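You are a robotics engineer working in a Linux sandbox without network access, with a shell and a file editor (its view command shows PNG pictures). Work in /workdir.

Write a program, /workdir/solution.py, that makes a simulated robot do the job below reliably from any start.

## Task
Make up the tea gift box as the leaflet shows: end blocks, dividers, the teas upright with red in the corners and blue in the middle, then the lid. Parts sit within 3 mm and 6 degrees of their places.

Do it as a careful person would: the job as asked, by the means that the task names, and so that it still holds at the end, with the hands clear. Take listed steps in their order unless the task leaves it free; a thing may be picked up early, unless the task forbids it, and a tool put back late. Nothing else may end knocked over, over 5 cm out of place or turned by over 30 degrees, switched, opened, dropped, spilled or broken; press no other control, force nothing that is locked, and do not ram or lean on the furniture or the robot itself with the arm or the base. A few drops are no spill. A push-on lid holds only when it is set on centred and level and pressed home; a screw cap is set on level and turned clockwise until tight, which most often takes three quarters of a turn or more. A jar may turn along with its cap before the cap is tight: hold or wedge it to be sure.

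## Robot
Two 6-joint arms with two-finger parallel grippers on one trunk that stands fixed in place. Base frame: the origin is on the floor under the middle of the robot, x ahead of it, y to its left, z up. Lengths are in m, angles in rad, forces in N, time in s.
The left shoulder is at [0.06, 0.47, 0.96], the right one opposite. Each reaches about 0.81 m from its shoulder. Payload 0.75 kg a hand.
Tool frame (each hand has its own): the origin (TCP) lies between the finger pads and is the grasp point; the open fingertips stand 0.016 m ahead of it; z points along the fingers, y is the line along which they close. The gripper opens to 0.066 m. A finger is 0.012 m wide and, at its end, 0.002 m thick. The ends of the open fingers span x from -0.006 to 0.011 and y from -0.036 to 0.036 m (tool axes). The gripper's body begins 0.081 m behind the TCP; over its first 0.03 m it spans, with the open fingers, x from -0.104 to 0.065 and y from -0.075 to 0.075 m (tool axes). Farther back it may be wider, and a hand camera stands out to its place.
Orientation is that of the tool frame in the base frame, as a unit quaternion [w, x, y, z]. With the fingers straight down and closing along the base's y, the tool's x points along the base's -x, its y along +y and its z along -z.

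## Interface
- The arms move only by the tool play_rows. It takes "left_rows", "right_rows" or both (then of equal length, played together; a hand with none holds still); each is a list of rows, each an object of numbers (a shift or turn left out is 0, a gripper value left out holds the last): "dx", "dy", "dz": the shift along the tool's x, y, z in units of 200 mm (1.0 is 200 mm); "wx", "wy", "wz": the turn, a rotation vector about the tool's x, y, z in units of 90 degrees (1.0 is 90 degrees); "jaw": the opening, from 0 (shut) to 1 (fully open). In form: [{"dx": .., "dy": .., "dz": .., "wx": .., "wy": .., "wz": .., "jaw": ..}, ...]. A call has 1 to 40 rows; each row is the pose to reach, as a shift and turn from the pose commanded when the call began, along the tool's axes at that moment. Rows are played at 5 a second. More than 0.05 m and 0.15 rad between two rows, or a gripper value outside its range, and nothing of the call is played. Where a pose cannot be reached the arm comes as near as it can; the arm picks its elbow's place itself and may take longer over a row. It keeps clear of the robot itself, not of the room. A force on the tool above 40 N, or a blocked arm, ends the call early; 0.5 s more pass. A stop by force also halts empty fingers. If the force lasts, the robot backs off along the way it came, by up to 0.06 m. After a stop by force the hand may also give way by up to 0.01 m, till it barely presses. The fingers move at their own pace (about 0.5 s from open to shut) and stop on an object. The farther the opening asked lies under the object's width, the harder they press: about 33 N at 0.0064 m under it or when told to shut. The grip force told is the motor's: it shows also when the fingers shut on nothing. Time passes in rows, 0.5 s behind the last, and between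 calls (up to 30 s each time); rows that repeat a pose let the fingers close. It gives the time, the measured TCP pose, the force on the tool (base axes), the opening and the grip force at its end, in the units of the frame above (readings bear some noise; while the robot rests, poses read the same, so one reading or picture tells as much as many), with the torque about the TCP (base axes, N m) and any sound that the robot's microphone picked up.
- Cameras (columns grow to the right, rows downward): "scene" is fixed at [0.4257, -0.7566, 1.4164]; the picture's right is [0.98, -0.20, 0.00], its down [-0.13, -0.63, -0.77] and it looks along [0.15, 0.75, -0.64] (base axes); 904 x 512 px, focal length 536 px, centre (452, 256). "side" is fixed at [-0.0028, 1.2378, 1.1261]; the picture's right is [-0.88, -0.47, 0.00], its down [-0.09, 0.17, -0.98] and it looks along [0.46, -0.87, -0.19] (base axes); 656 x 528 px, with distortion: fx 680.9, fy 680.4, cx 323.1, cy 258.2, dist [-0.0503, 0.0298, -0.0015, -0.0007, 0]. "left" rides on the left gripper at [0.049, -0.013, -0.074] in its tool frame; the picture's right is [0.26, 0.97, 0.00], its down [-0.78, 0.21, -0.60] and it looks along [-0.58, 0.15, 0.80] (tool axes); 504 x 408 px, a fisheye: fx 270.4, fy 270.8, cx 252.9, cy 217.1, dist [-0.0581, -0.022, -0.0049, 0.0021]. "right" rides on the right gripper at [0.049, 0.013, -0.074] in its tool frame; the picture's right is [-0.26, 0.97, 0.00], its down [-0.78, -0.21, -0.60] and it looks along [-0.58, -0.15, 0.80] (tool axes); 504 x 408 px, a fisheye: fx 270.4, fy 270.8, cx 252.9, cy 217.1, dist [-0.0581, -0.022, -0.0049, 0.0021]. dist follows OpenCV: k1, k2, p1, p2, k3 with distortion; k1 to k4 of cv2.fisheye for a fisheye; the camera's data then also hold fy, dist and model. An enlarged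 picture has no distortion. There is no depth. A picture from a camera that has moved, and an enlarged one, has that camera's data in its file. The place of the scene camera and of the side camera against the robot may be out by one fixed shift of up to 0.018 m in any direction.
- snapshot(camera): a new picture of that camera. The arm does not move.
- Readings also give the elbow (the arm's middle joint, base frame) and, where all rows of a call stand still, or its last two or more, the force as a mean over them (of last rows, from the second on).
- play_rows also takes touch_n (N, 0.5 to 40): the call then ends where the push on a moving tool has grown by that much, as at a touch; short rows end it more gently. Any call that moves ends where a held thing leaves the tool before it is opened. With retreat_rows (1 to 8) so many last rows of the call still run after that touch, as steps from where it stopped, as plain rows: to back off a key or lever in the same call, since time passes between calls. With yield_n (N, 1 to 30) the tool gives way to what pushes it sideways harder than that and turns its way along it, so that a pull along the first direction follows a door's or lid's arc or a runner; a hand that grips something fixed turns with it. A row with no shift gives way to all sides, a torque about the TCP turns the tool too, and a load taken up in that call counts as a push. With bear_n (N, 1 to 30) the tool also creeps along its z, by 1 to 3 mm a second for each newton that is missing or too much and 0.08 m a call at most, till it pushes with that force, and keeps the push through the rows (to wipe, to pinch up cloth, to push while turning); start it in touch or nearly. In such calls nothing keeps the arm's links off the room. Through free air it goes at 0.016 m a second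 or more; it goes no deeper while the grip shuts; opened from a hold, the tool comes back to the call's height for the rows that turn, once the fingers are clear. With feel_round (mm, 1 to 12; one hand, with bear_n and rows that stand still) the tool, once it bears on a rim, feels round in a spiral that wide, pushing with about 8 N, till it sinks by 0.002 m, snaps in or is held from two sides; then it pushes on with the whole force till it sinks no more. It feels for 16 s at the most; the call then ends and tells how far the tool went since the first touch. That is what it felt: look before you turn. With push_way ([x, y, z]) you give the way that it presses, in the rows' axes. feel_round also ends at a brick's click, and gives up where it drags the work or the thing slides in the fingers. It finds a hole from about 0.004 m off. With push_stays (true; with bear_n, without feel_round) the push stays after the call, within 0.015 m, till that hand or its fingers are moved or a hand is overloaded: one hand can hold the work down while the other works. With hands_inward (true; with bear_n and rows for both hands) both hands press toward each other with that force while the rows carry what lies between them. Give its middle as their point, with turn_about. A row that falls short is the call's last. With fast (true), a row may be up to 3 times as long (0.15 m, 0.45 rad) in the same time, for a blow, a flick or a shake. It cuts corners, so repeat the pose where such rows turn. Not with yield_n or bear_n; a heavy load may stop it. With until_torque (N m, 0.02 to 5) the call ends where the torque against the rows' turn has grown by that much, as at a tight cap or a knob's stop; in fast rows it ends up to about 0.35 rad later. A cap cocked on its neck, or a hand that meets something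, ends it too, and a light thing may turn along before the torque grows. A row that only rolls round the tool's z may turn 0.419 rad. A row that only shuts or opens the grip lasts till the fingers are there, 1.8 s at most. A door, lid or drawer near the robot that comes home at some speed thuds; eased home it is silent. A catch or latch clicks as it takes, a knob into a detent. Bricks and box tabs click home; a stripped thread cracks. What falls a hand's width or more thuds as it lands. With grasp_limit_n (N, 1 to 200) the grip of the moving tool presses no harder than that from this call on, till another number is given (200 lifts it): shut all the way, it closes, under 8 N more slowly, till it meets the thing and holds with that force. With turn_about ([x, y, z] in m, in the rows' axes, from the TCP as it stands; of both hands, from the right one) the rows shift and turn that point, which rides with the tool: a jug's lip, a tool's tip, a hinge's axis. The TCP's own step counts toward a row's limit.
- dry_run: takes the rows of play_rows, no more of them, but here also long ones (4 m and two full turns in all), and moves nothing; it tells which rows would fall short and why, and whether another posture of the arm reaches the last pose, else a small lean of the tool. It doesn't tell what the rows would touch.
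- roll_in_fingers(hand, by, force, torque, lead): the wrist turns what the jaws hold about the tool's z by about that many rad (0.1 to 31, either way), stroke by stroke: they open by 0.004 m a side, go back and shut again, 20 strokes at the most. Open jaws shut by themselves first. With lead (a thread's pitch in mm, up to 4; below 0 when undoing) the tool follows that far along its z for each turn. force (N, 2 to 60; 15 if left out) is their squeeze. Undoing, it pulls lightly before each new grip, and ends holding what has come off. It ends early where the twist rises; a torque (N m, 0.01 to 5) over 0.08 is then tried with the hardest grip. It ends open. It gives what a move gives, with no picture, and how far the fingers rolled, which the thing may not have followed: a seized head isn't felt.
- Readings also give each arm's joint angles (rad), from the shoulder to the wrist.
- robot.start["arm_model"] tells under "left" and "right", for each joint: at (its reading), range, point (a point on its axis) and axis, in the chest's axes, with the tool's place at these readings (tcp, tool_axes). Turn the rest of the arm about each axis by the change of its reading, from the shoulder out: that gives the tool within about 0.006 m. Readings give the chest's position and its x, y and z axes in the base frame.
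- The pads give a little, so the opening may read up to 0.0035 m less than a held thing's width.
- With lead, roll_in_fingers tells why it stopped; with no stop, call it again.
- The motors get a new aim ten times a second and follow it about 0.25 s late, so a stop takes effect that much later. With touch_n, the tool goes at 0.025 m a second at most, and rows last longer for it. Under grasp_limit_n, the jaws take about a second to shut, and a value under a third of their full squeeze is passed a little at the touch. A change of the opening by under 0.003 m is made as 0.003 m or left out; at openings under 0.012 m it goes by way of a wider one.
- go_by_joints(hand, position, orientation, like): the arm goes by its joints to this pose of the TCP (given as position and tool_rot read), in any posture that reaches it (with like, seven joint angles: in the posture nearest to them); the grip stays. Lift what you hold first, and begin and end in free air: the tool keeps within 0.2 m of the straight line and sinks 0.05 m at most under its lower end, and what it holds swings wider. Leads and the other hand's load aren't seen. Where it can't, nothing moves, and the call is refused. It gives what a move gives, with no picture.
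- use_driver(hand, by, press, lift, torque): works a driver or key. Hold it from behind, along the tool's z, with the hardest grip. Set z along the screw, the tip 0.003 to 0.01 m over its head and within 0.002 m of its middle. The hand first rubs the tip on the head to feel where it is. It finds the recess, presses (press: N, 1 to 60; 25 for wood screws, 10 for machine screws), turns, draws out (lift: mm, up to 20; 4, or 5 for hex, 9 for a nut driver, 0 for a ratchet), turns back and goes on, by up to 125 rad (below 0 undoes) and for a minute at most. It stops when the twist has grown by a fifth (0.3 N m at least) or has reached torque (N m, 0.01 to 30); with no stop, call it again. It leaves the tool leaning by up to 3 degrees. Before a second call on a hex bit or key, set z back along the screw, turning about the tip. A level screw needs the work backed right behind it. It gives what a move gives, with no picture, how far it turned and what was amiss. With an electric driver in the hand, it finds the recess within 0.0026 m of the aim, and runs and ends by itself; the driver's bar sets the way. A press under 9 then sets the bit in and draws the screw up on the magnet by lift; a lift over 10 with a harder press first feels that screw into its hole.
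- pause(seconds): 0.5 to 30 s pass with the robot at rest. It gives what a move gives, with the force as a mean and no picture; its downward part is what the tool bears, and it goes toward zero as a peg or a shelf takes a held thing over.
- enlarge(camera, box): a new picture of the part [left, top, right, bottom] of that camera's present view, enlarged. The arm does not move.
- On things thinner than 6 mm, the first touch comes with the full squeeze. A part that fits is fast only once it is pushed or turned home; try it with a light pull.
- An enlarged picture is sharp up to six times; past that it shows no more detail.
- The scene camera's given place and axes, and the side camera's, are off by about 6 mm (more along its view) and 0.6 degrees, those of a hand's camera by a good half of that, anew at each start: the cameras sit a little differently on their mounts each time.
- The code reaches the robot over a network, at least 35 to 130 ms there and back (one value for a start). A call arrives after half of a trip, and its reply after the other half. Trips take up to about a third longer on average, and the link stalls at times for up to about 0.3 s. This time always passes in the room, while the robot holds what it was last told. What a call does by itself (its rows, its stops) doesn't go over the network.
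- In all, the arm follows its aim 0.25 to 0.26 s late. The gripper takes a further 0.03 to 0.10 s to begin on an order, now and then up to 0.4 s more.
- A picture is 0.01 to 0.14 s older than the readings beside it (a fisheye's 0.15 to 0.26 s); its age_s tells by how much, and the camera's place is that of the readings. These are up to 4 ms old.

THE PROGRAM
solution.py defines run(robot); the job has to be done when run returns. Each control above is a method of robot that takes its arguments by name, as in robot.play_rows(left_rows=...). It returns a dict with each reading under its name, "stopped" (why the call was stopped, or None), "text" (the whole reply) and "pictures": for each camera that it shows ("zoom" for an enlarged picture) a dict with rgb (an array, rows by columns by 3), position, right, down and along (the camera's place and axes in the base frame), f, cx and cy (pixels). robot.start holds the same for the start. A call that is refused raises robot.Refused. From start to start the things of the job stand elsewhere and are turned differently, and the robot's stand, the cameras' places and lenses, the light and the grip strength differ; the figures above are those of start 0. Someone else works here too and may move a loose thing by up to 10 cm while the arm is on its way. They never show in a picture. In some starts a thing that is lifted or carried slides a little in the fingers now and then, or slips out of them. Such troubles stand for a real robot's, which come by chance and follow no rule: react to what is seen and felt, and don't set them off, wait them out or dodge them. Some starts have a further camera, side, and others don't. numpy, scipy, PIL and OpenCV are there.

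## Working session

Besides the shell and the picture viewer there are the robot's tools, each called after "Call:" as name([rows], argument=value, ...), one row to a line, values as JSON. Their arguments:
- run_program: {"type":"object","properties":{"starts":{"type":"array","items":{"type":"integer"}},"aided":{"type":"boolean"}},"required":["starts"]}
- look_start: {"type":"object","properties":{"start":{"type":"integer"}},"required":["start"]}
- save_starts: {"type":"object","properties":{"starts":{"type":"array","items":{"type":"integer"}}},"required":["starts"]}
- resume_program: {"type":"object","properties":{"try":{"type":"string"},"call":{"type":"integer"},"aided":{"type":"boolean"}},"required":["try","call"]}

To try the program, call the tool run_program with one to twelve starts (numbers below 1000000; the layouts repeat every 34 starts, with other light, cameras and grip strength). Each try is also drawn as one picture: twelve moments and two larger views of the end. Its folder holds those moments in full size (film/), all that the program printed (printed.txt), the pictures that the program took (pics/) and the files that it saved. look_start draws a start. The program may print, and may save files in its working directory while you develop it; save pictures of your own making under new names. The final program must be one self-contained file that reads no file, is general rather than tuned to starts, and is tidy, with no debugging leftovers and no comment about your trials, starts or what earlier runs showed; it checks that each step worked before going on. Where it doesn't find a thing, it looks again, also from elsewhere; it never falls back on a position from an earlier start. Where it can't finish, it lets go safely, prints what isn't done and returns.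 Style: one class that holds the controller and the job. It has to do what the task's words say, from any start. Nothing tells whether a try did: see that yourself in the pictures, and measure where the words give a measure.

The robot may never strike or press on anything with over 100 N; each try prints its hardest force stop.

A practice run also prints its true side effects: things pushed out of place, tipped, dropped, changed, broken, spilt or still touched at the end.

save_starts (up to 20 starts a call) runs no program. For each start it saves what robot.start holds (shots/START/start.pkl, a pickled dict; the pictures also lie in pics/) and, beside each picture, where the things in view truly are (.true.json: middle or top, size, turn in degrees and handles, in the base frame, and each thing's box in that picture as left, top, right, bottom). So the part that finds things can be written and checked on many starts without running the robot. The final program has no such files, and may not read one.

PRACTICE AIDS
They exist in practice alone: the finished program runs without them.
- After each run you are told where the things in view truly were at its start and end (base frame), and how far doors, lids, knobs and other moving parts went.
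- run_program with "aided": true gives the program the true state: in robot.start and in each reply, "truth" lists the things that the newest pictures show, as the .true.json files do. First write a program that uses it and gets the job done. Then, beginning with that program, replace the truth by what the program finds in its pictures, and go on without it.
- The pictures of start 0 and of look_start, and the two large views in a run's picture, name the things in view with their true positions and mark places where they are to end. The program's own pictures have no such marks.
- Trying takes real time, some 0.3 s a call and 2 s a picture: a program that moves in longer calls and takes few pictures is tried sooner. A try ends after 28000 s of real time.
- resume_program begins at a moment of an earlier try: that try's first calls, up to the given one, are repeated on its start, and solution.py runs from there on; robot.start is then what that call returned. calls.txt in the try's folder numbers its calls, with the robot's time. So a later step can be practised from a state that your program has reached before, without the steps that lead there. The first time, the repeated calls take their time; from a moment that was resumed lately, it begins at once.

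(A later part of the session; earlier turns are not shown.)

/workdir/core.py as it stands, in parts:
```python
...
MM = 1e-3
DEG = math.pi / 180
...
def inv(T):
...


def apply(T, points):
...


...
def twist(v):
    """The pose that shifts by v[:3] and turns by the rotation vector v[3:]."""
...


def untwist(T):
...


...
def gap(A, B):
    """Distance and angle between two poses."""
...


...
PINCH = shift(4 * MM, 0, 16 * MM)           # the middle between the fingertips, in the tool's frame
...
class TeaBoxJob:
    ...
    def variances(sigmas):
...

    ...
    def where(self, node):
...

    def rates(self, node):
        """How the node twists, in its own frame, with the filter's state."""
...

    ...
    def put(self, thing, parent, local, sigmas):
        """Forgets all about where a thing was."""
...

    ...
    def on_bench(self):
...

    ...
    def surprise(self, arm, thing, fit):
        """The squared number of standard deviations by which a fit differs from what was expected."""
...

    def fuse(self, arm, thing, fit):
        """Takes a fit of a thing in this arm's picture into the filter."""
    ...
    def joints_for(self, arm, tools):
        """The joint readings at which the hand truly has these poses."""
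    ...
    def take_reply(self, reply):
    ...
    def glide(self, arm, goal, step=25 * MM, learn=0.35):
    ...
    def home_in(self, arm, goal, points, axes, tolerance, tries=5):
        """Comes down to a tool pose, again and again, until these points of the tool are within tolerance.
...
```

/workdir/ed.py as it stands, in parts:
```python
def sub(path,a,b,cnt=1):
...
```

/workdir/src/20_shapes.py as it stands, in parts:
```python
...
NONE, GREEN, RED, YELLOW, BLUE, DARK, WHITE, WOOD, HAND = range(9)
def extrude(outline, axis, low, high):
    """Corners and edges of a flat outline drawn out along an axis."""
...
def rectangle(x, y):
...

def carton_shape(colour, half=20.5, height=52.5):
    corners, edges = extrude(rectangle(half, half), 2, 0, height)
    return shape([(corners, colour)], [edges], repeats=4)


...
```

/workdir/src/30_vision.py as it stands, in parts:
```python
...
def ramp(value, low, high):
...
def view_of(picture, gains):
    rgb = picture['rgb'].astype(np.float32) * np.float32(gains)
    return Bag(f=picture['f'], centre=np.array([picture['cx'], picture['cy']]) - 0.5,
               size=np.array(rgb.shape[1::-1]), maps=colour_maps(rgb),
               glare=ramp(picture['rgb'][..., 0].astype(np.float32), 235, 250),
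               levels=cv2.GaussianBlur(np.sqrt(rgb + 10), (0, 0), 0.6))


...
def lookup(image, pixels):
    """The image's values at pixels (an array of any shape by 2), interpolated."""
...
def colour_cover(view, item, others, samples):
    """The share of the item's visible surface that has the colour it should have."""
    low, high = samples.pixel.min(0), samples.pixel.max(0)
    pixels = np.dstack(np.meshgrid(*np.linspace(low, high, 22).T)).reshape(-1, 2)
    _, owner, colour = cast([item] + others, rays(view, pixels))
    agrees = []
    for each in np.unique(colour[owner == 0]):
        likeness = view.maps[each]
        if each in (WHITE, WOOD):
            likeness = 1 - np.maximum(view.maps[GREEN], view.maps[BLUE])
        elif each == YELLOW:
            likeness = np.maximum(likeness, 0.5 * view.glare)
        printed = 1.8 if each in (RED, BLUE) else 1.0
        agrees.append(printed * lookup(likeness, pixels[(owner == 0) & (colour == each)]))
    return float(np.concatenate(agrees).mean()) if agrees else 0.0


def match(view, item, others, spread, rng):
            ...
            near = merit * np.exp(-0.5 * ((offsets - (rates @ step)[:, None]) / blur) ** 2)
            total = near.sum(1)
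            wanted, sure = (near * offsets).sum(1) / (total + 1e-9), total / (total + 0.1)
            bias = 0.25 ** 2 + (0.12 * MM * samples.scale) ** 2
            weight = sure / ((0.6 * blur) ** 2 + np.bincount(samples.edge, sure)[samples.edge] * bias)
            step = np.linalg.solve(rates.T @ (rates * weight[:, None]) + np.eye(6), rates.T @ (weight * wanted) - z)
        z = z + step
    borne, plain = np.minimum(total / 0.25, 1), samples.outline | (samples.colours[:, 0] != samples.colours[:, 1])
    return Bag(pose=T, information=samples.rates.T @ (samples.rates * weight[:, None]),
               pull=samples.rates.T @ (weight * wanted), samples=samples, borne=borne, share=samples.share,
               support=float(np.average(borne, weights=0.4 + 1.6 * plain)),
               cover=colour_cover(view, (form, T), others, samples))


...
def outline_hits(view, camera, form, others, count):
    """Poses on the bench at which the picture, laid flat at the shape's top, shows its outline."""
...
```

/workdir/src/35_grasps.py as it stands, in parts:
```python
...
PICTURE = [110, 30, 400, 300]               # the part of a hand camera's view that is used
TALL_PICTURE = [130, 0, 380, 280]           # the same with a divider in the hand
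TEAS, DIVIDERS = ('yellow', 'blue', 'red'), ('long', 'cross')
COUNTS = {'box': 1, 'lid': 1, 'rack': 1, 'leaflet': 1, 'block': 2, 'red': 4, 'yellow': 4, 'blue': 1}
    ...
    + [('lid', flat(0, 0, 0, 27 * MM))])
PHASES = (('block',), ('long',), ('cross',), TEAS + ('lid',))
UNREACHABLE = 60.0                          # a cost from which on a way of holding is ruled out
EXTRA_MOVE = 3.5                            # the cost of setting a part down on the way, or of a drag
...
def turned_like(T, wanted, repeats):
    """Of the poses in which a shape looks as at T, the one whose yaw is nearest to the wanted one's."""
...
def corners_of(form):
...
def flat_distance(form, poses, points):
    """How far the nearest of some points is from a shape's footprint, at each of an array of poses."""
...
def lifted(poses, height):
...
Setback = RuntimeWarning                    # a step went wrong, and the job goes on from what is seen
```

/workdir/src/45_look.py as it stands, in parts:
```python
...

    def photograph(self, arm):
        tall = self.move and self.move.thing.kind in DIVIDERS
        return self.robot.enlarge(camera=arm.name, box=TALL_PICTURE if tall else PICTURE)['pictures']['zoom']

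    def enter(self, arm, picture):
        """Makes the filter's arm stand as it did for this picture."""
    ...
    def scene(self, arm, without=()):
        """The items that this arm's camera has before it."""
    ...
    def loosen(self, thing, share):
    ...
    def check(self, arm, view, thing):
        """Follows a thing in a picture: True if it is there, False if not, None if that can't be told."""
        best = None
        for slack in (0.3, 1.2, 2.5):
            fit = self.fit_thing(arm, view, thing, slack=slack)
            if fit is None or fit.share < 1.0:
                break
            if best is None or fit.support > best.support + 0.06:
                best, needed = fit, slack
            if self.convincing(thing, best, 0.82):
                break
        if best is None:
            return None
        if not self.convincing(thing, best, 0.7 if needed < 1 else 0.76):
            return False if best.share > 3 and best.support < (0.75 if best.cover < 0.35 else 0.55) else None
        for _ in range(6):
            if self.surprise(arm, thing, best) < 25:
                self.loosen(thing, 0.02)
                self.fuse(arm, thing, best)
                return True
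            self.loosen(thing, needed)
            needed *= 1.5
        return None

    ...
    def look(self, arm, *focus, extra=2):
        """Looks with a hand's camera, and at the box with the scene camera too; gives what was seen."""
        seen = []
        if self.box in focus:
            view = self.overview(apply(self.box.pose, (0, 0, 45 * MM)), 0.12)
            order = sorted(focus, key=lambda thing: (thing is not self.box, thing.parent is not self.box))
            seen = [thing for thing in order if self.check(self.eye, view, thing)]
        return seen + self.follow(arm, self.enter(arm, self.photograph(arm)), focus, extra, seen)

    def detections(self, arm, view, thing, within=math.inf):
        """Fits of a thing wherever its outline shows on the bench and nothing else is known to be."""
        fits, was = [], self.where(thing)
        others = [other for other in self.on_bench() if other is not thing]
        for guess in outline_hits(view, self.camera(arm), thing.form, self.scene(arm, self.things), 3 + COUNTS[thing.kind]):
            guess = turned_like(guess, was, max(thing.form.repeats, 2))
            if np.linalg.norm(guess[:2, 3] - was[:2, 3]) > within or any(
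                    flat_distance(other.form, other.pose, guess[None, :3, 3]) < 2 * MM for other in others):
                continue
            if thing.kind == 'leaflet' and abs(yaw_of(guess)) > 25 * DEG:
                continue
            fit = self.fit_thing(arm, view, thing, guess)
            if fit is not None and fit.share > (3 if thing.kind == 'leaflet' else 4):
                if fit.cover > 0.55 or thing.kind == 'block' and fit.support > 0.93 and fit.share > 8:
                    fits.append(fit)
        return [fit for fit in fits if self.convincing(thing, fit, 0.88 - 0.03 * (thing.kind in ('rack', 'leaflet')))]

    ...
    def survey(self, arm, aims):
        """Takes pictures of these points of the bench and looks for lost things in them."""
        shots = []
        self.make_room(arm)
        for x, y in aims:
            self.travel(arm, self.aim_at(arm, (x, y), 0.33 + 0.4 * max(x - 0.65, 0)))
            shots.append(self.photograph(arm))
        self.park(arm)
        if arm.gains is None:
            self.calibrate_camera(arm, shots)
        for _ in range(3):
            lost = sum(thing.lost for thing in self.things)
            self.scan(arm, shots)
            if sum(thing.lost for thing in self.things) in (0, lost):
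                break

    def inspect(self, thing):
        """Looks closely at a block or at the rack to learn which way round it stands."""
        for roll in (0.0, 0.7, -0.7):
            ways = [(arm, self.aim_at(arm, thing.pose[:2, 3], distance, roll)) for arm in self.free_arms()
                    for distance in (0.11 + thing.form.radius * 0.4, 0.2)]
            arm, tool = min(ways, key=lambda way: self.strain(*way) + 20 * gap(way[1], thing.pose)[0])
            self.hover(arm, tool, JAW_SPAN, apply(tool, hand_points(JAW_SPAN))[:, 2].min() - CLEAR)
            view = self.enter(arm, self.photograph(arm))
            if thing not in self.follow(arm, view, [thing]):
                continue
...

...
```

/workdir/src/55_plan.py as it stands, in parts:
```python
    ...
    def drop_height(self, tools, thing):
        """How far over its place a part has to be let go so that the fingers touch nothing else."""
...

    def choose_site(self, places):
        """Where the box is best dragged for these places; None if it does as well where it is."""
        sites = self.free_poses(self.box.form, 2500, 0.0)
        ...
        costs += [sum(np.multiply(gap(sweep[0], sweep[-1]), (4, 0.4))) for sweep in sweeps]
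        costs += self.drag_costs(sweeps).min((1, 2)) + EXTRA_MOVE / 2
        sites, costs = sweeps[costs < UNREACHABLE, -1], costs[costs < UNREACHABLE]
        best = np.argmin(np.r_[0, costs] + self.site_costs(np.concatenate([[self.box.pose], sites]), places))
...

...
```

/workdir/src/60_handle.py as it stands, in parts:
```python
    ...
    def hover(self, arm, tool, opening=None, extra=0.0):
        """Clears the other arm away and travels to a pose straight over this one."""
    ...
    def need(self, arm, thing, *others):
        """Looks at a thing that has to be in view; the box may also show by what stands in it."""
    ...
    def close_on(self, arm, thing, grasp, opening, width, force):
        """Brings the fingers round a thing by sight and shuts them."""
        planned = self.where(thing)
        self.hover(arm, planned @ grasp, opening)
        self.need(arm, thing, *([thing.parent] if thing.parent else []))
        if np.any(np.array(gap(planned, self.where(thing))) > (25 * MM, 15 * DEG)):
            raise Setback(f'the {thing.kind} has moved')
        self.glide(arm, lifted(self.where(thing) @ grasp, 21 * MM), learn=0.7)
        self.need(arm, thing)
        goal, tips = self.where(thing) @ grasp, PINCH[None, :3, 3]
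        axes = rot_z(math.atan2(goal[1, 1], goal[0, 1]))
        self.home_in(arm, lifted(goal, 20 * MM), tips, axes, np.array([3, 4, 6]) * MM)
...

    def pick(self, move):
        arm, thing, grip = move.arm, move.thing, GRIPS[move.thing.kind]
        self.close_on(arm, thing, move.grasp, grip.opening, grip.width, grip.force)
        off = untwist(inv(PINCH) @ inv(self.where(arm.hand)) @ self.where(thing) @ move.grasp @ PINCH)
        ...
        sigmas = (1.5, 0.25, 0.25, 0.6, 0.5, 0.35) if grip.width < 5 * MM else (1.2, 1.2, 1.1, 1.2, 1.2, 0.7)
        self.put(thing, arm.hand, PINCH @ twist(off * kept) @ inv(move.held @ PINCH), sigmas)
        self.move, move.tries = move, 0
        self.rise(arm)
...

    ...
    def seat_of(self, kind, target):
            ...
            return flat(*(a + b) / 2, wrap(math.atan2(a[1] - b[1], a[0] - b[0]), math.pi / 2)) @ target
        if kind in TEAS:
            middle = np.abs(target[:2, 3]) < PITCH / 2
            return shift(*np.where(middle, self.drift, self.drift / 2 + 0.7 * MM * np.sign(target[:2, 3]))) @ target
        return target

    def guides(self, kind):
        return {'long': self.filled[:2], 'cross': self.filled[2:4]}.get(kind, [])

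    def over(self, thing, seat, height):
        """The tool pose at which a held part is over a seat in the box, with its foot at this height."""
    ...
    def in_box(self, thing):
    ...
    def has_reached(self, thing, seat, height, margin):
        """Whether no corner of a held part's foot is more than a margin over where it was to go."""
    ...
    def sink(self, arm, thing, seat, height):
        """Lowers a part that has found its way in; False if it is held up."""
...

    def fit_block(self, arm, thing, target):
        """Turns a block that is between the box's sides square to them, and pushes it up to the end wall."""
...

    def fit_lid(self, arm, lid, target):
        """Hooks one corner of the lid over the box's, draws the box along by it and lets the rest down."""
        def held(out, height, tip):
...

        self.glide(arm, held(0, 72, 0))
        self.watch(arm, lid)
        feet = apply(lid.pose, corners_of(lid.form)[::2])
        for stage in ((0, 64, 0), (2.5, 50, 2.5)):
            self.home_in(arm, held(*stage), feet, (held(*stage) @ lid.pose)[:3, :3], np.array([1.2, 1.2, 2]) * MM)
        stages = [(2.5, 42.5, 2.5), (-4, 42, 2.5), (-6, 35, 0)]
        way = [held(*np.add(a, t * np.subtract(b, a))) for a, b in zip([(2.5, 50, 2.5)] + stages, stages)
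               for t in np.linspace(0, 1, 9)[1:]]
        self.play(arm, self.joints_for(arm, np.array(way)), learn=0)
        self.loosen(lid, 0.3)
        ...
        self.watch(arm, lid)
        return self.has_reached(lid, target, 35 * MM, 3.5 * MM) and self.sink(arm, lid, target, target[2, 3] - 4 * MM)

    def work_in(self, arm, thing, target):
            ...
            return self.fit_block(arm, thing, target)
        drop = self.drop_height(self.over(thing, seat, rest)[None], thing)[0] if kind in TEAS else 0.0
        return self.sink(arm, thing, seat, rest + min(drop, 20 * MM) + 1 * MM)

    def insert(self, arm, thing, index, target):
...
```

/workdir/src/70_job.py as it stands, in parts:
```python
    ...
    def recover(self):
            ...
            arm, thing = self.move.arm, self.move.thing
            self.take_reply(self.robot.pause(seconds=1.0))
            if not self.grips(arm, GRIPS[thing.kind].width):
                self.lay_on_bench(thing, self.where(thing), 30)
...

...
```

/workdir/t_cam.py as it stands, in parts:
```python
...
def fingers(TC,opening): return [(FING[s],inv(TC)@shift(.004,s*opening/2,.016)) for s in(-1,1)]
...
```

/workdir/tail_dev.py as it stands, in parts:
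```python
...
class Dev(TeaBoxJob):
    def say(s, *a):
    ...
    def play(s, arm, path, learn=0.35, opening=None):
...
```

```bash
cd /workdir && cat ed.py && cp -r src old/src_026 && python - <<'E'
from ed import *
# carton with rounded edges
sub('src/20_shapes.py','''def carton_shape(colour, half=20.5, height=52.5):
    corners, edges = extrude(rectangle(half, half), 2, 0, height)
''','''def carton_shape(colour, half=20.5, height=53.0, inset=0.35):
    """Its edges are rounded, so they are seen a little inside its measures."""
    corners, edges = extrude(rectangle(half - inset, half - inset), 2, inset, height - inset)
''')
# burnt-out parts of a picture
sub('src/30_vision.py','''               glare=ramp(picture['rgb'][..., 0].astype(np.float32), 235, 250),
''','''               glare=ramp(raw[..., 0], 235, 250), burnt=ramp(cv2.blur(raw.min(2), (3, 3)), 236, 248),
''')
sub('src/30_vision.py','''    rgb = picture['rgb'].astype(np.float32) * np.float32(gains)
''','''    """glare is where the red of a picture is at its limit, burnt where all three colours are."""
    raw = picture['rgb'].astype(np.float32)
    rgb = raw * np.float32(gains)
''')
sub('src/30_vision.py','''        likeness = view.maps[each]
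        if each in (WHITE, WOOD):
            likeness = 1 - np.maximum(view.maps[GREEN], view.maps[BLUE])
        elif each == YELLOW:
            likeness = np.maximum(likeness, 0.5 * view.glare)
        printed = 1.8 if each in (RED, BLUE) else 1.0
        agrees.append(printed * lookup(likeness, pixels[(owner == 0) & (colour == each)]))
''','''        if each in (WHITE, WOOD):
            likeness = 1 - np.maximum(view.maps[GREEN], view.maps[BLUE])
        else:
            printed = 1.8 if each in (RED, BLUE) else 1.0
            likeness = np.maximum(printed * view.maps[each], 0.5 * (view.glare if each == YELLOW else view.burnt))
        agrees.append(lookup(likeness, pixels[(owner == 0) & (colour == each)]))
''')
sub('src/30_vision.py','''    return Bag(pose=T, information=samples.rates.T @ (samples.rates * weight[:, None]),
               pull=samples.rates.T @ (weight * wanted), samples=samples, borne=borne, share=samples.share,
               support=float(np.average(borne, weights=0.4 + 1.6 * plain)),
''','''    legible = 1 - 0.95 * lookup(view.burnt, samples.pixel) * (1 - borne)
    return Bag(pose=T, information=samples.rates.T @ (samples.rates * weight[:, None]),
               pull=samples.rates.T @ (weight * wanted), samples=samples, borne=borne,
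               share=samples.share * legible.mean(),
               support=float(np.average(borne, weights=(0.4 + 1.6 * plain) * legible)),
''')
# settle before pictures
sub('src/45_look.py','''    def photograph(self, arm):
        tall = self.move and self.move.thing.kind in DIVIDERS
        return self.robot.enlarge(camera=arm.name, box=TALL_PICTURE if tall else PICTURE)['pictures']['zoom']
''','''    def settle(self):
        """A picture is a little older than its readings, so the arms have to be at rest for it."""
        self.take_reply(self.robot.pause(seconds=0.5))

    def photograph(self, arm):
        tall = self.move and self.move.thing.kind in DIVIDERS
        return self.robot.enlarge(camera=arm.name, box=TALL_PICTURE if tall else PICTURE)['pictures']['zoom']
''')
sub('src/45_look.py','''        seen = []
        if self.box in focus:
''','''        seen = []
        self.settle()
        if self.box in focus:
''')
sub('src/45_look.py','''            shots.append(self.photograph(arm))
''','''            self.settle()
            shots.append(self.photograph(arm))
''')
sub('src/45_look.py','''            view = self.enter(arm, self.photograph(arm))
            if thing not in''','''            self.settle()
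            view = self.enter(arm, self.photograph(arm))
            if thing not in''')
sub('src/70_job.py','''            self.take_reply(self.robot.pause(seconds=1.0))
''','''            self.settle()
            self.settle()
''')
# check
sub('src/45_look.py','''        best = None
        for slack in (0.3, 1.2, 2.5):
''','''        if thing.kind in DIVIDERS and self.filled[MIDDLE]:
            return None
        best = None
        for slack in (0.3, 1.2) + (2.5,) * (thing not in self.filled):
''')
sub('src/45_look.py','''        for _ in range(6):
            if self.surprise(arm, thing, best) < 25:
                self.loosen(thing, 0.02)
                self.fuse(arm, thing, best)
                return True
            self.loosen(thing, needed)
            needed *= 1.5
''','''        for count in range(6):
            if self.surprise(arm, thing, best) < 25:
                self.loosen(thing, 0.02)
                self.fuse(arm, thing, best)
                thing.lost = False
                return True
            self.loosen(thing, needed * 1.5 ** count)
            if count > 2 and best.support > 0.9:
                self.cov[arm.hand.at, arm.hand.at] += self.variances((2, 2, 2, 0.6, 0.6, 0.6))
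''')
sub('src/35_grasps.py','''PHASES = ''','''MIDDLE = 10                                 # once this place is filled, the teas hide the dividers
PHASES = ''')
# duplicates
sub('src/45_look.py','''        fits, was = [], self.where(thing)
        others = [other for other in self.on_bench() if other is not thing]
        for guess in outline_hits(view, self.camera(arm), thing.form, self.scene(arm, self.things), 3 + COUNTS[thing.kind]):
            guess = turned_like(guess, was, max(thing.form.repeats, 2))
            if np.linalg.norm(guess[:2, 3] - was[:2, 3]) > within or any(
                    flat_distance(other.form, other.pose, guess[None, :3, 3]) < 2 * MM for other in others):
                continue
''','''        def taken(T):
            return any(flat_distance(other.form, other.pose, T[None, :3, 3]) < 2 * MM
                       for other in self.on_bench() if other is not thing)

        fits, was, camera = [], self.where(thing), self.camera(arm)
        for guess in outline_hits(view, camera, thing.form, self.scene(arm, self.things), 3 + COUNTS[thing.kind]):
            guess = turned_like(guess, was, max(thing.form.repeats, 2))
            if np.linalg.norm(guess[:2, 3] - was[:2, 3]) > within or taken(guess):
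                continue
''')
sub('src/45_look.py','''            if fit is not None and fit.share > (3 if thing.kind == 'leaflet' else 4):
''','''            if fit is not None and fit.share > (3 if thing.kind == 'leaflet' else 4) and not taken(camera @ fit.pose):
''')
# close_on
sub('src/60_handle.py','''        planned = self.where(thing)
        self.hover(arm, planned @ grasp, opening)
        self.need(arm, thing, *([thing.parent] if thing.parent else []))
        if np.any(np.array(gap(planned, self.where(thing))) > (25 * MM, 15 * DEG)):
            raise Setback(f'the {thing.kind} has moved')
        self.glide(arm, lifted(self.where(thing) @ grasp, 21 * MM), learn=0.7)
        self.need(arm, thing)
        goal, tips = self.where(thing) @ grasp, PINCH[None, :3, 3]
''','''        def sighted(*others):
            expected = self.where(thing)
            self.need(arm, thing, *others)
            distance, angle = gap(expected, self.where(thing))
            if distance > 25 * MM or angle > 15 * DEG:
                raise Setback(f'the {thing.kind} has moved')
            return self.where(thing) @ grasp

        self.hover(arm, self.where(thing) @ grasp, opening)
        self.glide(arm, lifted(sighted(*[thing.parent] * bool(thing.parent)), 21 * MM), learn=0.7)
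        goal, tips = sighted(), PINCH[None, :3, 3]
''')
sub('src/60_handle.py','''        self.put(thing, arm.hand, PINCH @ twist(off * kept) @ inv(move.held @ PINCH), sigmas)
''','''        square, upright = (PINCH @ twist(off * kept) @ inv(tool @ PINCH) for tool in (move.held, move.grasp))
        doubt = untwist(inv(square) @ upright) / 2
        self.put(thing, arm.hand, square @ twist(doubt), sigmas)
        self.cov[thing.at, thing.at] += np.outer(doubt, doubt)
''')
sub('src/60_handle.py','''    def pick(self, move):
''','''    def pick(self, move):
        """Takes a part up. In a leaning grasp it may stay upright or turn square to the fingers."""
''')
# trim and lid
sub('src/60_handle.py','''    def fit_block(self''','''    def trim(self, arm, thing, target, height):
        """Shifts a part that is in its place to the very middle of its play; a divider takes the others along."""
        for _ in range(5):
            if np.linalg.norm((self.in_box(thing) - target)[:2, 3]) < 0.85 * MM:
                return
            self.play(arm, self.joints_for(arm, self.over(thing, target, height))[None], learn=0.6)

    def fit_block(self''')
sub('src/60_handle.py','''        drop = self.drop_height(self.over(thing, seat, rest)[None], thing)[0] if kind in TEAS else 0.0
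        return self.sink(arm, thing, seat, rest + min(drop, 20 * MM) + 1 * MM)
''','''        if kind in TEAS:
            seat = target
            rest += min(self.drop_height(self.over(thing, seat, rest)[None], thing)[0], 20 * MM)
        if not self.sink(arm, thing, seat, rest + 1 * MM):
            return False
        if kind != 'long':
            self.trim(arm, thing, target, rest + 1 * MM)
        return True
''')
sub('src/60_handle.py','''        feet = apply(lid.pose, corners_of(lid.form)[::2])
        for stage in ((0, 64, 0), (2.5, 50, 2.5)):
            self.home_in(arm, held(*stage), feet, (held(*stage) @ lid.pose)[:3, :3], np.array([1.2, 1.2, 2]) * MM)
        stages = [(2.5, 42.5, 2.5), (-4, 42, 2.5), (-6, 35, 0)]
        way = [held(*np.add(a, t * np.subtract(b, a))) for a, b in zip([(2.5, 50, 2.5)] + stages, stages)
               for t in np.linspace(0, 1, 9)[1:]]
''','''        stages = np.array([(0, 70, 2.5), (0.5, 55, 2.5), (2.5, 42.5, 2.5), (-4, 42, 2.5), (-6, 33, 0)])
        goal, feet = held(*stages[0]), apply(lid.pose, corners_of(lid.form)[::2])
        self.home_in(arm, goal, feet, (goal @ lid.pose)[:3, :3], np.array([1.0, 1.0, 2]) * MM)
        way = [held(*stage) for a, b in zip(stages, stages[1:]) for stage in np.linspace(a, b, 9)[1:]]
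''')
sub('src/60_handle.py','''        self.glide(arm, held(0, 72, 0))
''','''        self.glide(arm, held(0, 79, 2.5))
''')
sub('src/60_handle.py','''self.has_reached(lid, target, 35 * MM, 3.5 * MM) and''','''self.has_reached(lid, target, 33 * MM, 8 * MM) and''')
# drags
sub('src/55_plan.py','''    def choose_site(self, places):
        """Where the box is best dragged for these places; None if it does as well where it is."""''','''    def choose_site(self, places, effort):
        """Where the box is best dragged for these places; None if that is not worth the effort."""''')
sub('src/55_plan.py','''.min((1, 2)) + EXTRA_MOVE / 2
''','''.min((1, 2)) + effort
''')
sub('src/70_job.py','''        for _ in range(3):
            site = self.choose_site(places)
''','''        for effort in (0.5, 1.5, 3):
            site = self.choose_site(places, effort * EXTRA_MOVE)
''')
# dev log
sub('tail_dev.py','''    def fit_lid(s''','''    def trim(s, arm, thing, target, height):
        n, a = s.robot.n, (s.in_box(thing) - target)[:2, 3] / MM
        super().trim(arm, thing, target, height)
        s.say('TRIM', thing.kind, s.robot.n - n, a, (s.in_box(thing) - target)[:3, 3] / MM)

    def fit_lid(s''')
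E
python build.py tail.py tail_dev.py && python -c "import solution"; cat t_scan2.py | head -50
```

```text
def sub(path,a,b,cnt=1):
    path='/workdir/'+path; s=open(path).read(); assert s.count(a)>=1,(path,a); open(path,'w').write(s.replace(a,b) if cnt==0 else s.replace(a,b,cnt))
def cut(path,a,b,new):
    path='/workdir/'+path; s=open(path).read(); i=s.index(a); j=len(s) if b is None else s.index(b,i+1); open(path,'w').write(s[:i]+new+s[j:])
from t_scan import *
for run in sys.argv[1:]:
    k=int(run.split('start')[1]); t0=time.time()
    if os.path.exists(f'runs/{run}/st/survey.pkl'):
        job,d=load(f'runs/{run}/st/survey.pkl'); shots=d['shots']
    else:
        job,_=load(f'runs/{run}/st/step0000.pkl'); shots={'left':[],'right':[]}
        for f in sorted(glob.glob(f'runs/{run}/st/look*.pkl'))[:9]:
            d=pickle.load(open(f,'rb')); shots[d['arm']].append(d['picture'])
    for arm in job.arms:
        job.calibrate_camera(arm,shots[arm.name])
        for _ in range(3):
            lost=sum(t.lost for t in job.things); job.scan(arm,shots[arm.name])
            if sum(t.lost for t in job.things) in (0,lost): break
    print(run,f'{time.time()-t0:.0f}s',report(job,k),flush=True)
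    if os.environ.get('V'):
        print([(t.kind,np.round(t.pose[:2,3],3)) for t in job.things if t.kind in TEAS]); print([(kk,np.round(P[:2,3],3)) for kk,P in true_things(TRUTH(k)) if kk in TEAS])
        mont([wire(job,arm,job.enter(arm,p),bgr(p)) for arm in job.arms for p in shots[arm.name]],'v/a.png',5,0.62)
```

```bash
cd /workdir; ls; wc -l src/*; cat cfg.json; df -h . | tail -1
```

```text
build.py
cfg.json
core.py
dev.py
ed.py
lg.sh
mont.py
old
ov.sh
pics
plot.py
runs
shots
solution.py
src
start0
t_a.py
t_b.py
t_bias.py
t_bias2.py
t_c.py
t_cam.py
t_cam2.py
t_dq.py
t_e.py
t_end.py
t_fing.py
t_fing2.py
t_fing3.py
t_fit.py
t_fr.py
t_g.py
t_h.py
t_h2.py
t_info.py
t_k.py
t_l.py
t_l2.py
t_lay.py
t_lay2.py
t_lidleaf.py
t_mont.py
t_ov.py
t_plan.py
t_s.py
t_scan.py
t_scan2.py
t_settle.py
t_tea.py
tail.py
tail_dev.py
tail_exp.py
tail_survey.py
tail_trim.py
v
   97 src/10_geom.py
   51 src/15_arm.py
  154 src/20_shapes.py
  292 src/30_vision.py
  141 src/35_grasps.py
  141 src/40_model.py
  284 src/45_look.py
  151 src/50_move.py
  168 src/55_plan.py
  332 src/60_handle.py
  103 src/70_job.py
    4 src/80_run.py
 1918 total
{}
/dev/vda        252G   13G   69G  16% /
```

Call:
run_program(starts=[72,73,74,75,76,77,78,79,80,81,82,83], aided=true)

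```text
start 72: the program ran to its end; ended at 627 s after 612 calls; force stops 0; side effects: none; picture: runs/029_start72/film.png
truly, at the start (base frame, m): tea gift box middle [0.401, 0.038, 0.76], turned 159.0 degrees; grooved end block middle [0.581, -0.11, 0.768], turned 85.0 degrees; grooved end block middle [0.572, -0.171, 0.768], turned -97.0 degrees; long divider middle [0.296, 0.312, 0.768], turned -91.0 degrees; cross divider middle [0.328, 0.312, 0.768], turned -91.0 degrees; long divider middle [0.36, 0.311, 0.768], turned -91.0 degrees; cross divider middle [0.392, 0.31, 0.768], turned -91.0 degrees; little tea carton middle [0.458, -0.268, 0.766], turned -108.0 degrees; tea tube middle [0.458, -0.162, 0.766], turned 173.0 degrees; little tea carton middle [0.554, -0.29, 0.766], turned 110.0 degrees; tea tube middle [0.398, -0.374, 0.766], turned -111.0 degrees; little tea carton middle [0.505, -0.373, 0.766], turned 97.0 degrees; tea tube middle [0.574, -0.383, 0.766], turned -93.0 degrees; little tea carton middle [0.372, -0.126, 0.766], turned 38.0 degrees; tea tube middle [0.647, -0.336, 0.766], turned -80.0 degrees; little tea carton middle [0.336, -0.458, 0.766], turned -162.0 degrees
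truly, at the end (base frame, m): tea gift box middle [0.387, 0.011, 0.76], turned -174.0 degrees; grooved end block middle [0.31, 0.001, 0.772], turned -174.0 degrees; grooved end block middle [0.463, 0.018, 0.772], turned 6.0 degrees; long divider middle [0.384, 0.033, 0.762], turned 6.0 degrees; cross divider middle [0.41, 0.012, 0.762], turned -82.0 degrees; long divider middle [0.39, -0.014, 0.762], turned 6.0 degrees; cross divider middle [0.363, 0.007, 0.762], turned -83.0 degrees; little tea carton middle [0.458, -0.268, 0.766], turned -108.0 degrees; tea tube middle [0.34, 0.004, 0.77], turned 172.0 degrees; little tea carton middle [0.554, -0.29, 0.766], turned 110.0 degrees; tea tube middle [0.433, 0.014, 0.77], turned -89.0 degrees; little tea carton middle [0.387, 0.008, 0.77], turned -174.0 degrees; tea tube middle [0.392, -0.037, 0.77], turned -50.0 degrees; little tea carton middle [0.372, -0.126, 0.766], turned 38.0 degrees; tea tube middle [0.381, 0.057, 0.77], turned -49.0 degrees; little tea carton middle [0.336, -0.458, 0.766], turned -162.0 degrees
Setback: the yellow is not seen where it should be
Traceback (most recent call last):
  File "solution.py", line 2120, in run
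    job.do_job()
    ~~~~~~~~~~^^
  File "solution.py", line 1892, in do_job
    self.step()
    ~~~~~~~~~^^
  File "solution.py", line 2103, in step
    super().step()
    ~~~~~~~~~~~~^^
  File "solution.py", line 1871, in step
    self.carry_out(self.next_move(places))
    ~~~~~~~~~~~~~~^^^^^^^^^^^^^^^^^^^^^^^^
  File "solution.py", line 2027, in carry_out
    super().carry_out(m)
    ~~~~~~~~~~~~~~~~~^^^
  File "solution.py", line 1798, in carry_out
    self.deliver()
    ~~~~~~~~~~~~^^
  File "solution.py", line 2032, in deliver
    super().deliver()
    ~~~~~~~~~~~~~~~^^
  File "solution.py", line 1811, in deliver
    self.insert(arm, thing, move.place, move.target)
    ~~~~~~~~~~~^^^^^^^^^^^^^^^^^^^^^^^^^^^^^^^^^^^^^
  File "solution.py", line 1745, in insert
    self.confirm(arm, index, target)
    ~~~~~~~~~~~~^^^^^^^^^^^^^^^^^^^^
  File "solution.py", line 1751, in confirm
    seen = thing in self.view_box(arm, 0.5 * tries)
                    ~~~~~~~~~~~~~^^^^^^^^^^^^^^^^^^
  File "solution.py", line 2045, in view_box
    r = super().view_box(arm, *a)
  File "solution.py", line 1780, in view_box
    return self.look(arm, self.box, *[thing for thing in self.filled if thing], extra=0)
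           ~~~~~~~~~^^^^^^^^^^^^^^^^^^^^^^^^^^^^^^^^^^^^^^^^^^^^^^^^^^^^^^^^^^^^^^^^^^^^
  File "solution.py", line 1034, in look
    seen = [thing for thing in order if self.check(self.eye, view, thing)]
                                        ~~~~~~~~~~^^^^^^^^^^^^^^^^^^^^^^^
  File "solution.py", line 1980, in check
    f = s.fits[-1]
        ~~~~~~^^^^
IndexError: list index out of range

start 73: the program ran to its end; ended at 878 s after 773 calls; force stops 0; side effects: none; picture: runs/029_start73/film.png
truly, at the start (base frame, m): tea gift box middle [0.585, 0.132, 0.76], turned 84.0 degrees; grooved end block middle [0.388, 0.093, 0.768], turned -3.0 degrees; grooved end block middle [0.65, -0.119, 0.768], turned -10.0 degrees; long divider middle [0.341, 0.303, 0.768], turned -92.0 degrees; cross divider middle [0.373, 0.302, 0.768], turned -92.0 degrees; long divider middle [0.405, 0.301, 0.768], turned -92.0 degrees; cross divider middle [0.437, 0.3, 0.768], turned -92.0 degrees; little tea carton middle [0.56, -0.155, 0.766], turned 26.0 degrees; tea tube middle [0.373, -0.132, 0.766], turned -11.0 degrees; little tea carton middle [0.42, -0.325, 0.766], turned 109.0 degrees; tea tube middle [0.426, -0.044, 0.766], turned -81.0 degrees; little tea carton middle [0.694, -0.346, 0.766], turned -37.0 degrees; tea tube middle [0.652, -0.266, 0.766], turned -95.0 degrees; little tea carton middle [0.417, -0.221, 0.766], turned -67.0 degrees; tea tube middle [0.524, -0.257, 0.766], turned 90.0 degrees; little tea carton middle [0.346, -0.044, 0.766], turned -7.0 degrees
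truly, at the end (base frame, m): tea gift box middle [0.46, 0.036, 0.76], turned 137.0 degrees; grooved end block middle [0.403, 0.088, 0.772], turned 137.0 degrees; grooved end block middle [0.517, -0.017, 0.772], turned -43.0 degrees; long divider middle [0.476, 0.053, 0.762], turned -43.0 degrees; cross divider middle [0.478, 0.02, 0.762], turned -133.0 degrees; long divider middle [0.444, 0.018, 0.762], turned -43.0 degrees; cross divider middle [0.443, 0.052, 0.762], turned -133.0 degrees; little tea carton middle [0.56, -0.155, 0.766], turned 26.0 degrees; tea tube middle [0.49, 0.071, 0.77], turned 6.0 degrees; little tea carton middle [0.42, -0.325, 0.766], turned 109.0 degrees; tea tube middle [0.494, 0.003, 0.77], turned -49.0 degrees; little tea carton middle [0.461, 0.035, 0.77], turned -42.0 degrees; tea tube middle [0.425, 0.068, 0.77], turned -16.0 degrees; little tea carton middle [0.417, -0.221, 0.766], turned -67.0 degrees; tea tube middle [0.428, 0.0, 0.77], turned 123.0 degrees; little tea carton middle [0.346, -0.044, 0.766], turned -7.0 degrees
Traceback (most recent call last):
  File "solution.py", line 2120, in run
    job.do_job()
    ~~~~~~~~~~^^
  File "solution.py", line 1892, in do_job
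    self.step()
    ~~~~~~~~~^^
  File "solution.py", line 2103, in step
    super().step()
    ~~~~~~~~~~~~^^
  File "solution.py", line 1871, in step
    self.carry_out(self.next_move(places))
    ~~~~~~~~~~~~~~^^^^^^^^^^^^^^^^^^^^^^^^
  File "solution.py", line 2027, in carry_out
    super().carry_out(m)
    ~~~~~~~~~~~~~~~~~^^^
  File "solution.py", line 1798, in carry_out
    self.deliver()
    ~~~~~~~~~~~~^^
  File "solution.py", line 2032, in deliver
    super().deliver()
    ~~~~~~~~~~~~~~~^^
  File "solution.py", line 1811, in deliver
    self.insert(arm, thing, move.place, move.target)
    ~~~~~~~~~~~^^^^^^^^^^^^^^^^^^^^^^^^^^^^^^^^^^^^^
  File "solution.py", line 1745, in insert
    self.confirm(arm, index, target)
    ~~~~~~~~~~~~^^^^^^^^^^^^^^^^^^^^
  File "solution.py", line 1751, in confirm
    seen = thing in self.view_box(arm, 0.5 * tries)
                    ~~~~~~~~~~~~~^^^^^^^^^^^^^^^^^^
  File "solution.py", line 2045, in view_box
    r = super().view_box(arm, *a)
  File "solution.py", line 1780, in view_box
    return self.look(arm, self.box, *[thing for thing in self.filled if thing], extra=0)
           ~~~~~~~~~^^^^^^^^^^^^^^^^^^^^^^^^^^^^^^^^^^^^^^^^^^^^^^^^^^^^^^^^^^^^^^^^^^^^
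  File "solution.py", line 1034, in look
    seen = [thing for thing in order if self.check(self.eye, view, thing)]
                                        ~~~~~~~~~~^^^^^^^^^^^^^^^^^^^^^^^
  File "solution.py", line 1980, in check
    f = s.fits[-1]
        ~~~~~~^^^^
IndexError: list index out of range

start 74: the program ran to its end; ended at 760 s after 728 calls; force stops 0; side effects: none; picture: runs/029_start74/film.png
truly, at the start (base frame, m): tea gift box middle [0.498, -0.017, 0.76], turned 87.0 degrees; grooved end block middle [0.577, -0.227, 0.768], turned 107.0 degrees; grooved end block middle [0.646, -0.42, 0.768], turned -111.0 degrees; long divider middle [0.31, 0.214, 0.768], turned -81.0 degrees; cross divider middle [0.342, 0.219, 0.768], turned -81.0 degrees; long divider middle [0.374, 0.225, 0.768], turned -81.0 degrees; cross divider middle [0.405, 0.23, 0.768], turned -81.0 degrees; little tea carton middle [0.367, -0.303, 0.766], turned -108.0 degrees; tea tube middle [0.316, -0.227, 0.766], turned -57.0 degrees; little tea carton middle [0.51, -0.38, 0.766], turned 112.0 degrees; tea tube middle [0.345, -0.522, 0.766], turned -27.0 degrees; little tea carton middle [0.383, -0.437, 0.766], turned 27.0 degrees; tea tube middle [0.289, -0.38, 0.766], turned -72.0 degrees; little tea carton middle [0.363, -0.032, 0.766], turned -112.0 degrees; tea tube middle [0.42, -0.194, 0.766], turned 87.0 degrees; little tea carton middle [0.604, -0.541, 0.766], turned -115.0 degrees
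truly, at the end (base frame, m): tea gift box middle [0.398, 0.017, 0.76], turned 119.0 degrees; grooved end block middle [0.362, 0.084, 0.772], turned 119.0 degrees; grooved end block middle [0.434, -0.051, 0.772], turned -61.0 degrees; long divider middle [0.419, 0.028, 0.762], turned -62.0 degrees; cross divider middle [0.387, 0.038, 0.762], turned 29.0 degrees; long divider middle [0.377, 0.006, 0.762], turned -61.0 degrees; cross divider middle [0.409, -0.004, 0.762], turned -152.0 degrees; little tea carton middle [0.367, -0.303, 0.766], turned -108.0 degrees; tea tube middle [0.44, 0.041, 0.77], turned 54.0 degrees; little tea carton middle [0.51, -0.38, 0.766], turned 112.0 degrees; tea tube middle [0.377, 0.058, 0.77], turned -6.0 degrees; little tea carton middle [0.399, 0.018, 0.77], turned 29.0 degrees; tea tube middle [0.42, -0.026, 0.77], turned 2.0 degrees; little tea carton middle [0.309, -0.086, 0.766], turned -111.0 degrees; tea tube middle [0.357, -0.005, 0.77], turned 94.0 degrees; little tea carton middle [0.604, -0.541, 0.766], turned -115.0 degrees
Traceback (most recent call last):
  File "solution.py", line 2120, in run
    job.do_job()
    ~~~~~~~~~~^^
  File "solution.py", line 1892, in do_job
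    self.step()
    ~~~~~~~~~^^
  File "solution.py", line 2103, in step
    super().step()
    ~~~~~~~~~~~~^^
  File "solution.py", line 1871, in step
    self.carry_out(self.next_move(places))
    ~~~~~~~~~~~~~~^^^^^^^^^^^^^^^^^^^^^^^^
  File "solution.py", line 2027, in carry_out
    super().carry_out(m)
    ~~~~~~~~~~~~~~~~~^^^
  File "solution.py", line 1798, in carry_out
    self.deliver()
    ~~~~~~~~~~~~^^
  File "solution.py", line 2032, in deliver
    super().deliver()
    ~~~~~~~~~~~~~~~^^
  File "solution.py", line 1811, in deliver
    self.insert(arm, thing, move.place, move.target)
    ~~~~~~~~~~~^^^^^^^^^^^^^^^^^^^^^^^^^^^^^^^^^^^^^
  File "solution.py", line 1745, in insert
    self.confirm(arm, index, target)
    ~~~~~~~~~~~~^^^^^^^^^^^^^^^^^^^^
  File "solution.py", line 1751, in confirm
    seen = thing in self.view_box(arm, 0.5 * tries)
                    ~~~~~~~~~~~~~^^^^^^^^^^^^^^^^^^
  File "solution.py", line 2045, in view_box
    r = super().view_box(arm, *a)
  File "solution.py", line 1780, in view_box
    return self.look(arm, self.box, *[thing for thing in self.filled if thing], extra=0)
           ~~~~~~~~~^^^^^^^^^^^^^^^^^^^^^^^^^^^^^^^^^^^^^^^^^^^^^^^^^^^^^^^^^^^^^^^^^^^^
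  File "solution.py", line 1034, in look
    seen = [thing for thing in order if self.check(self.eye, view, thing)]
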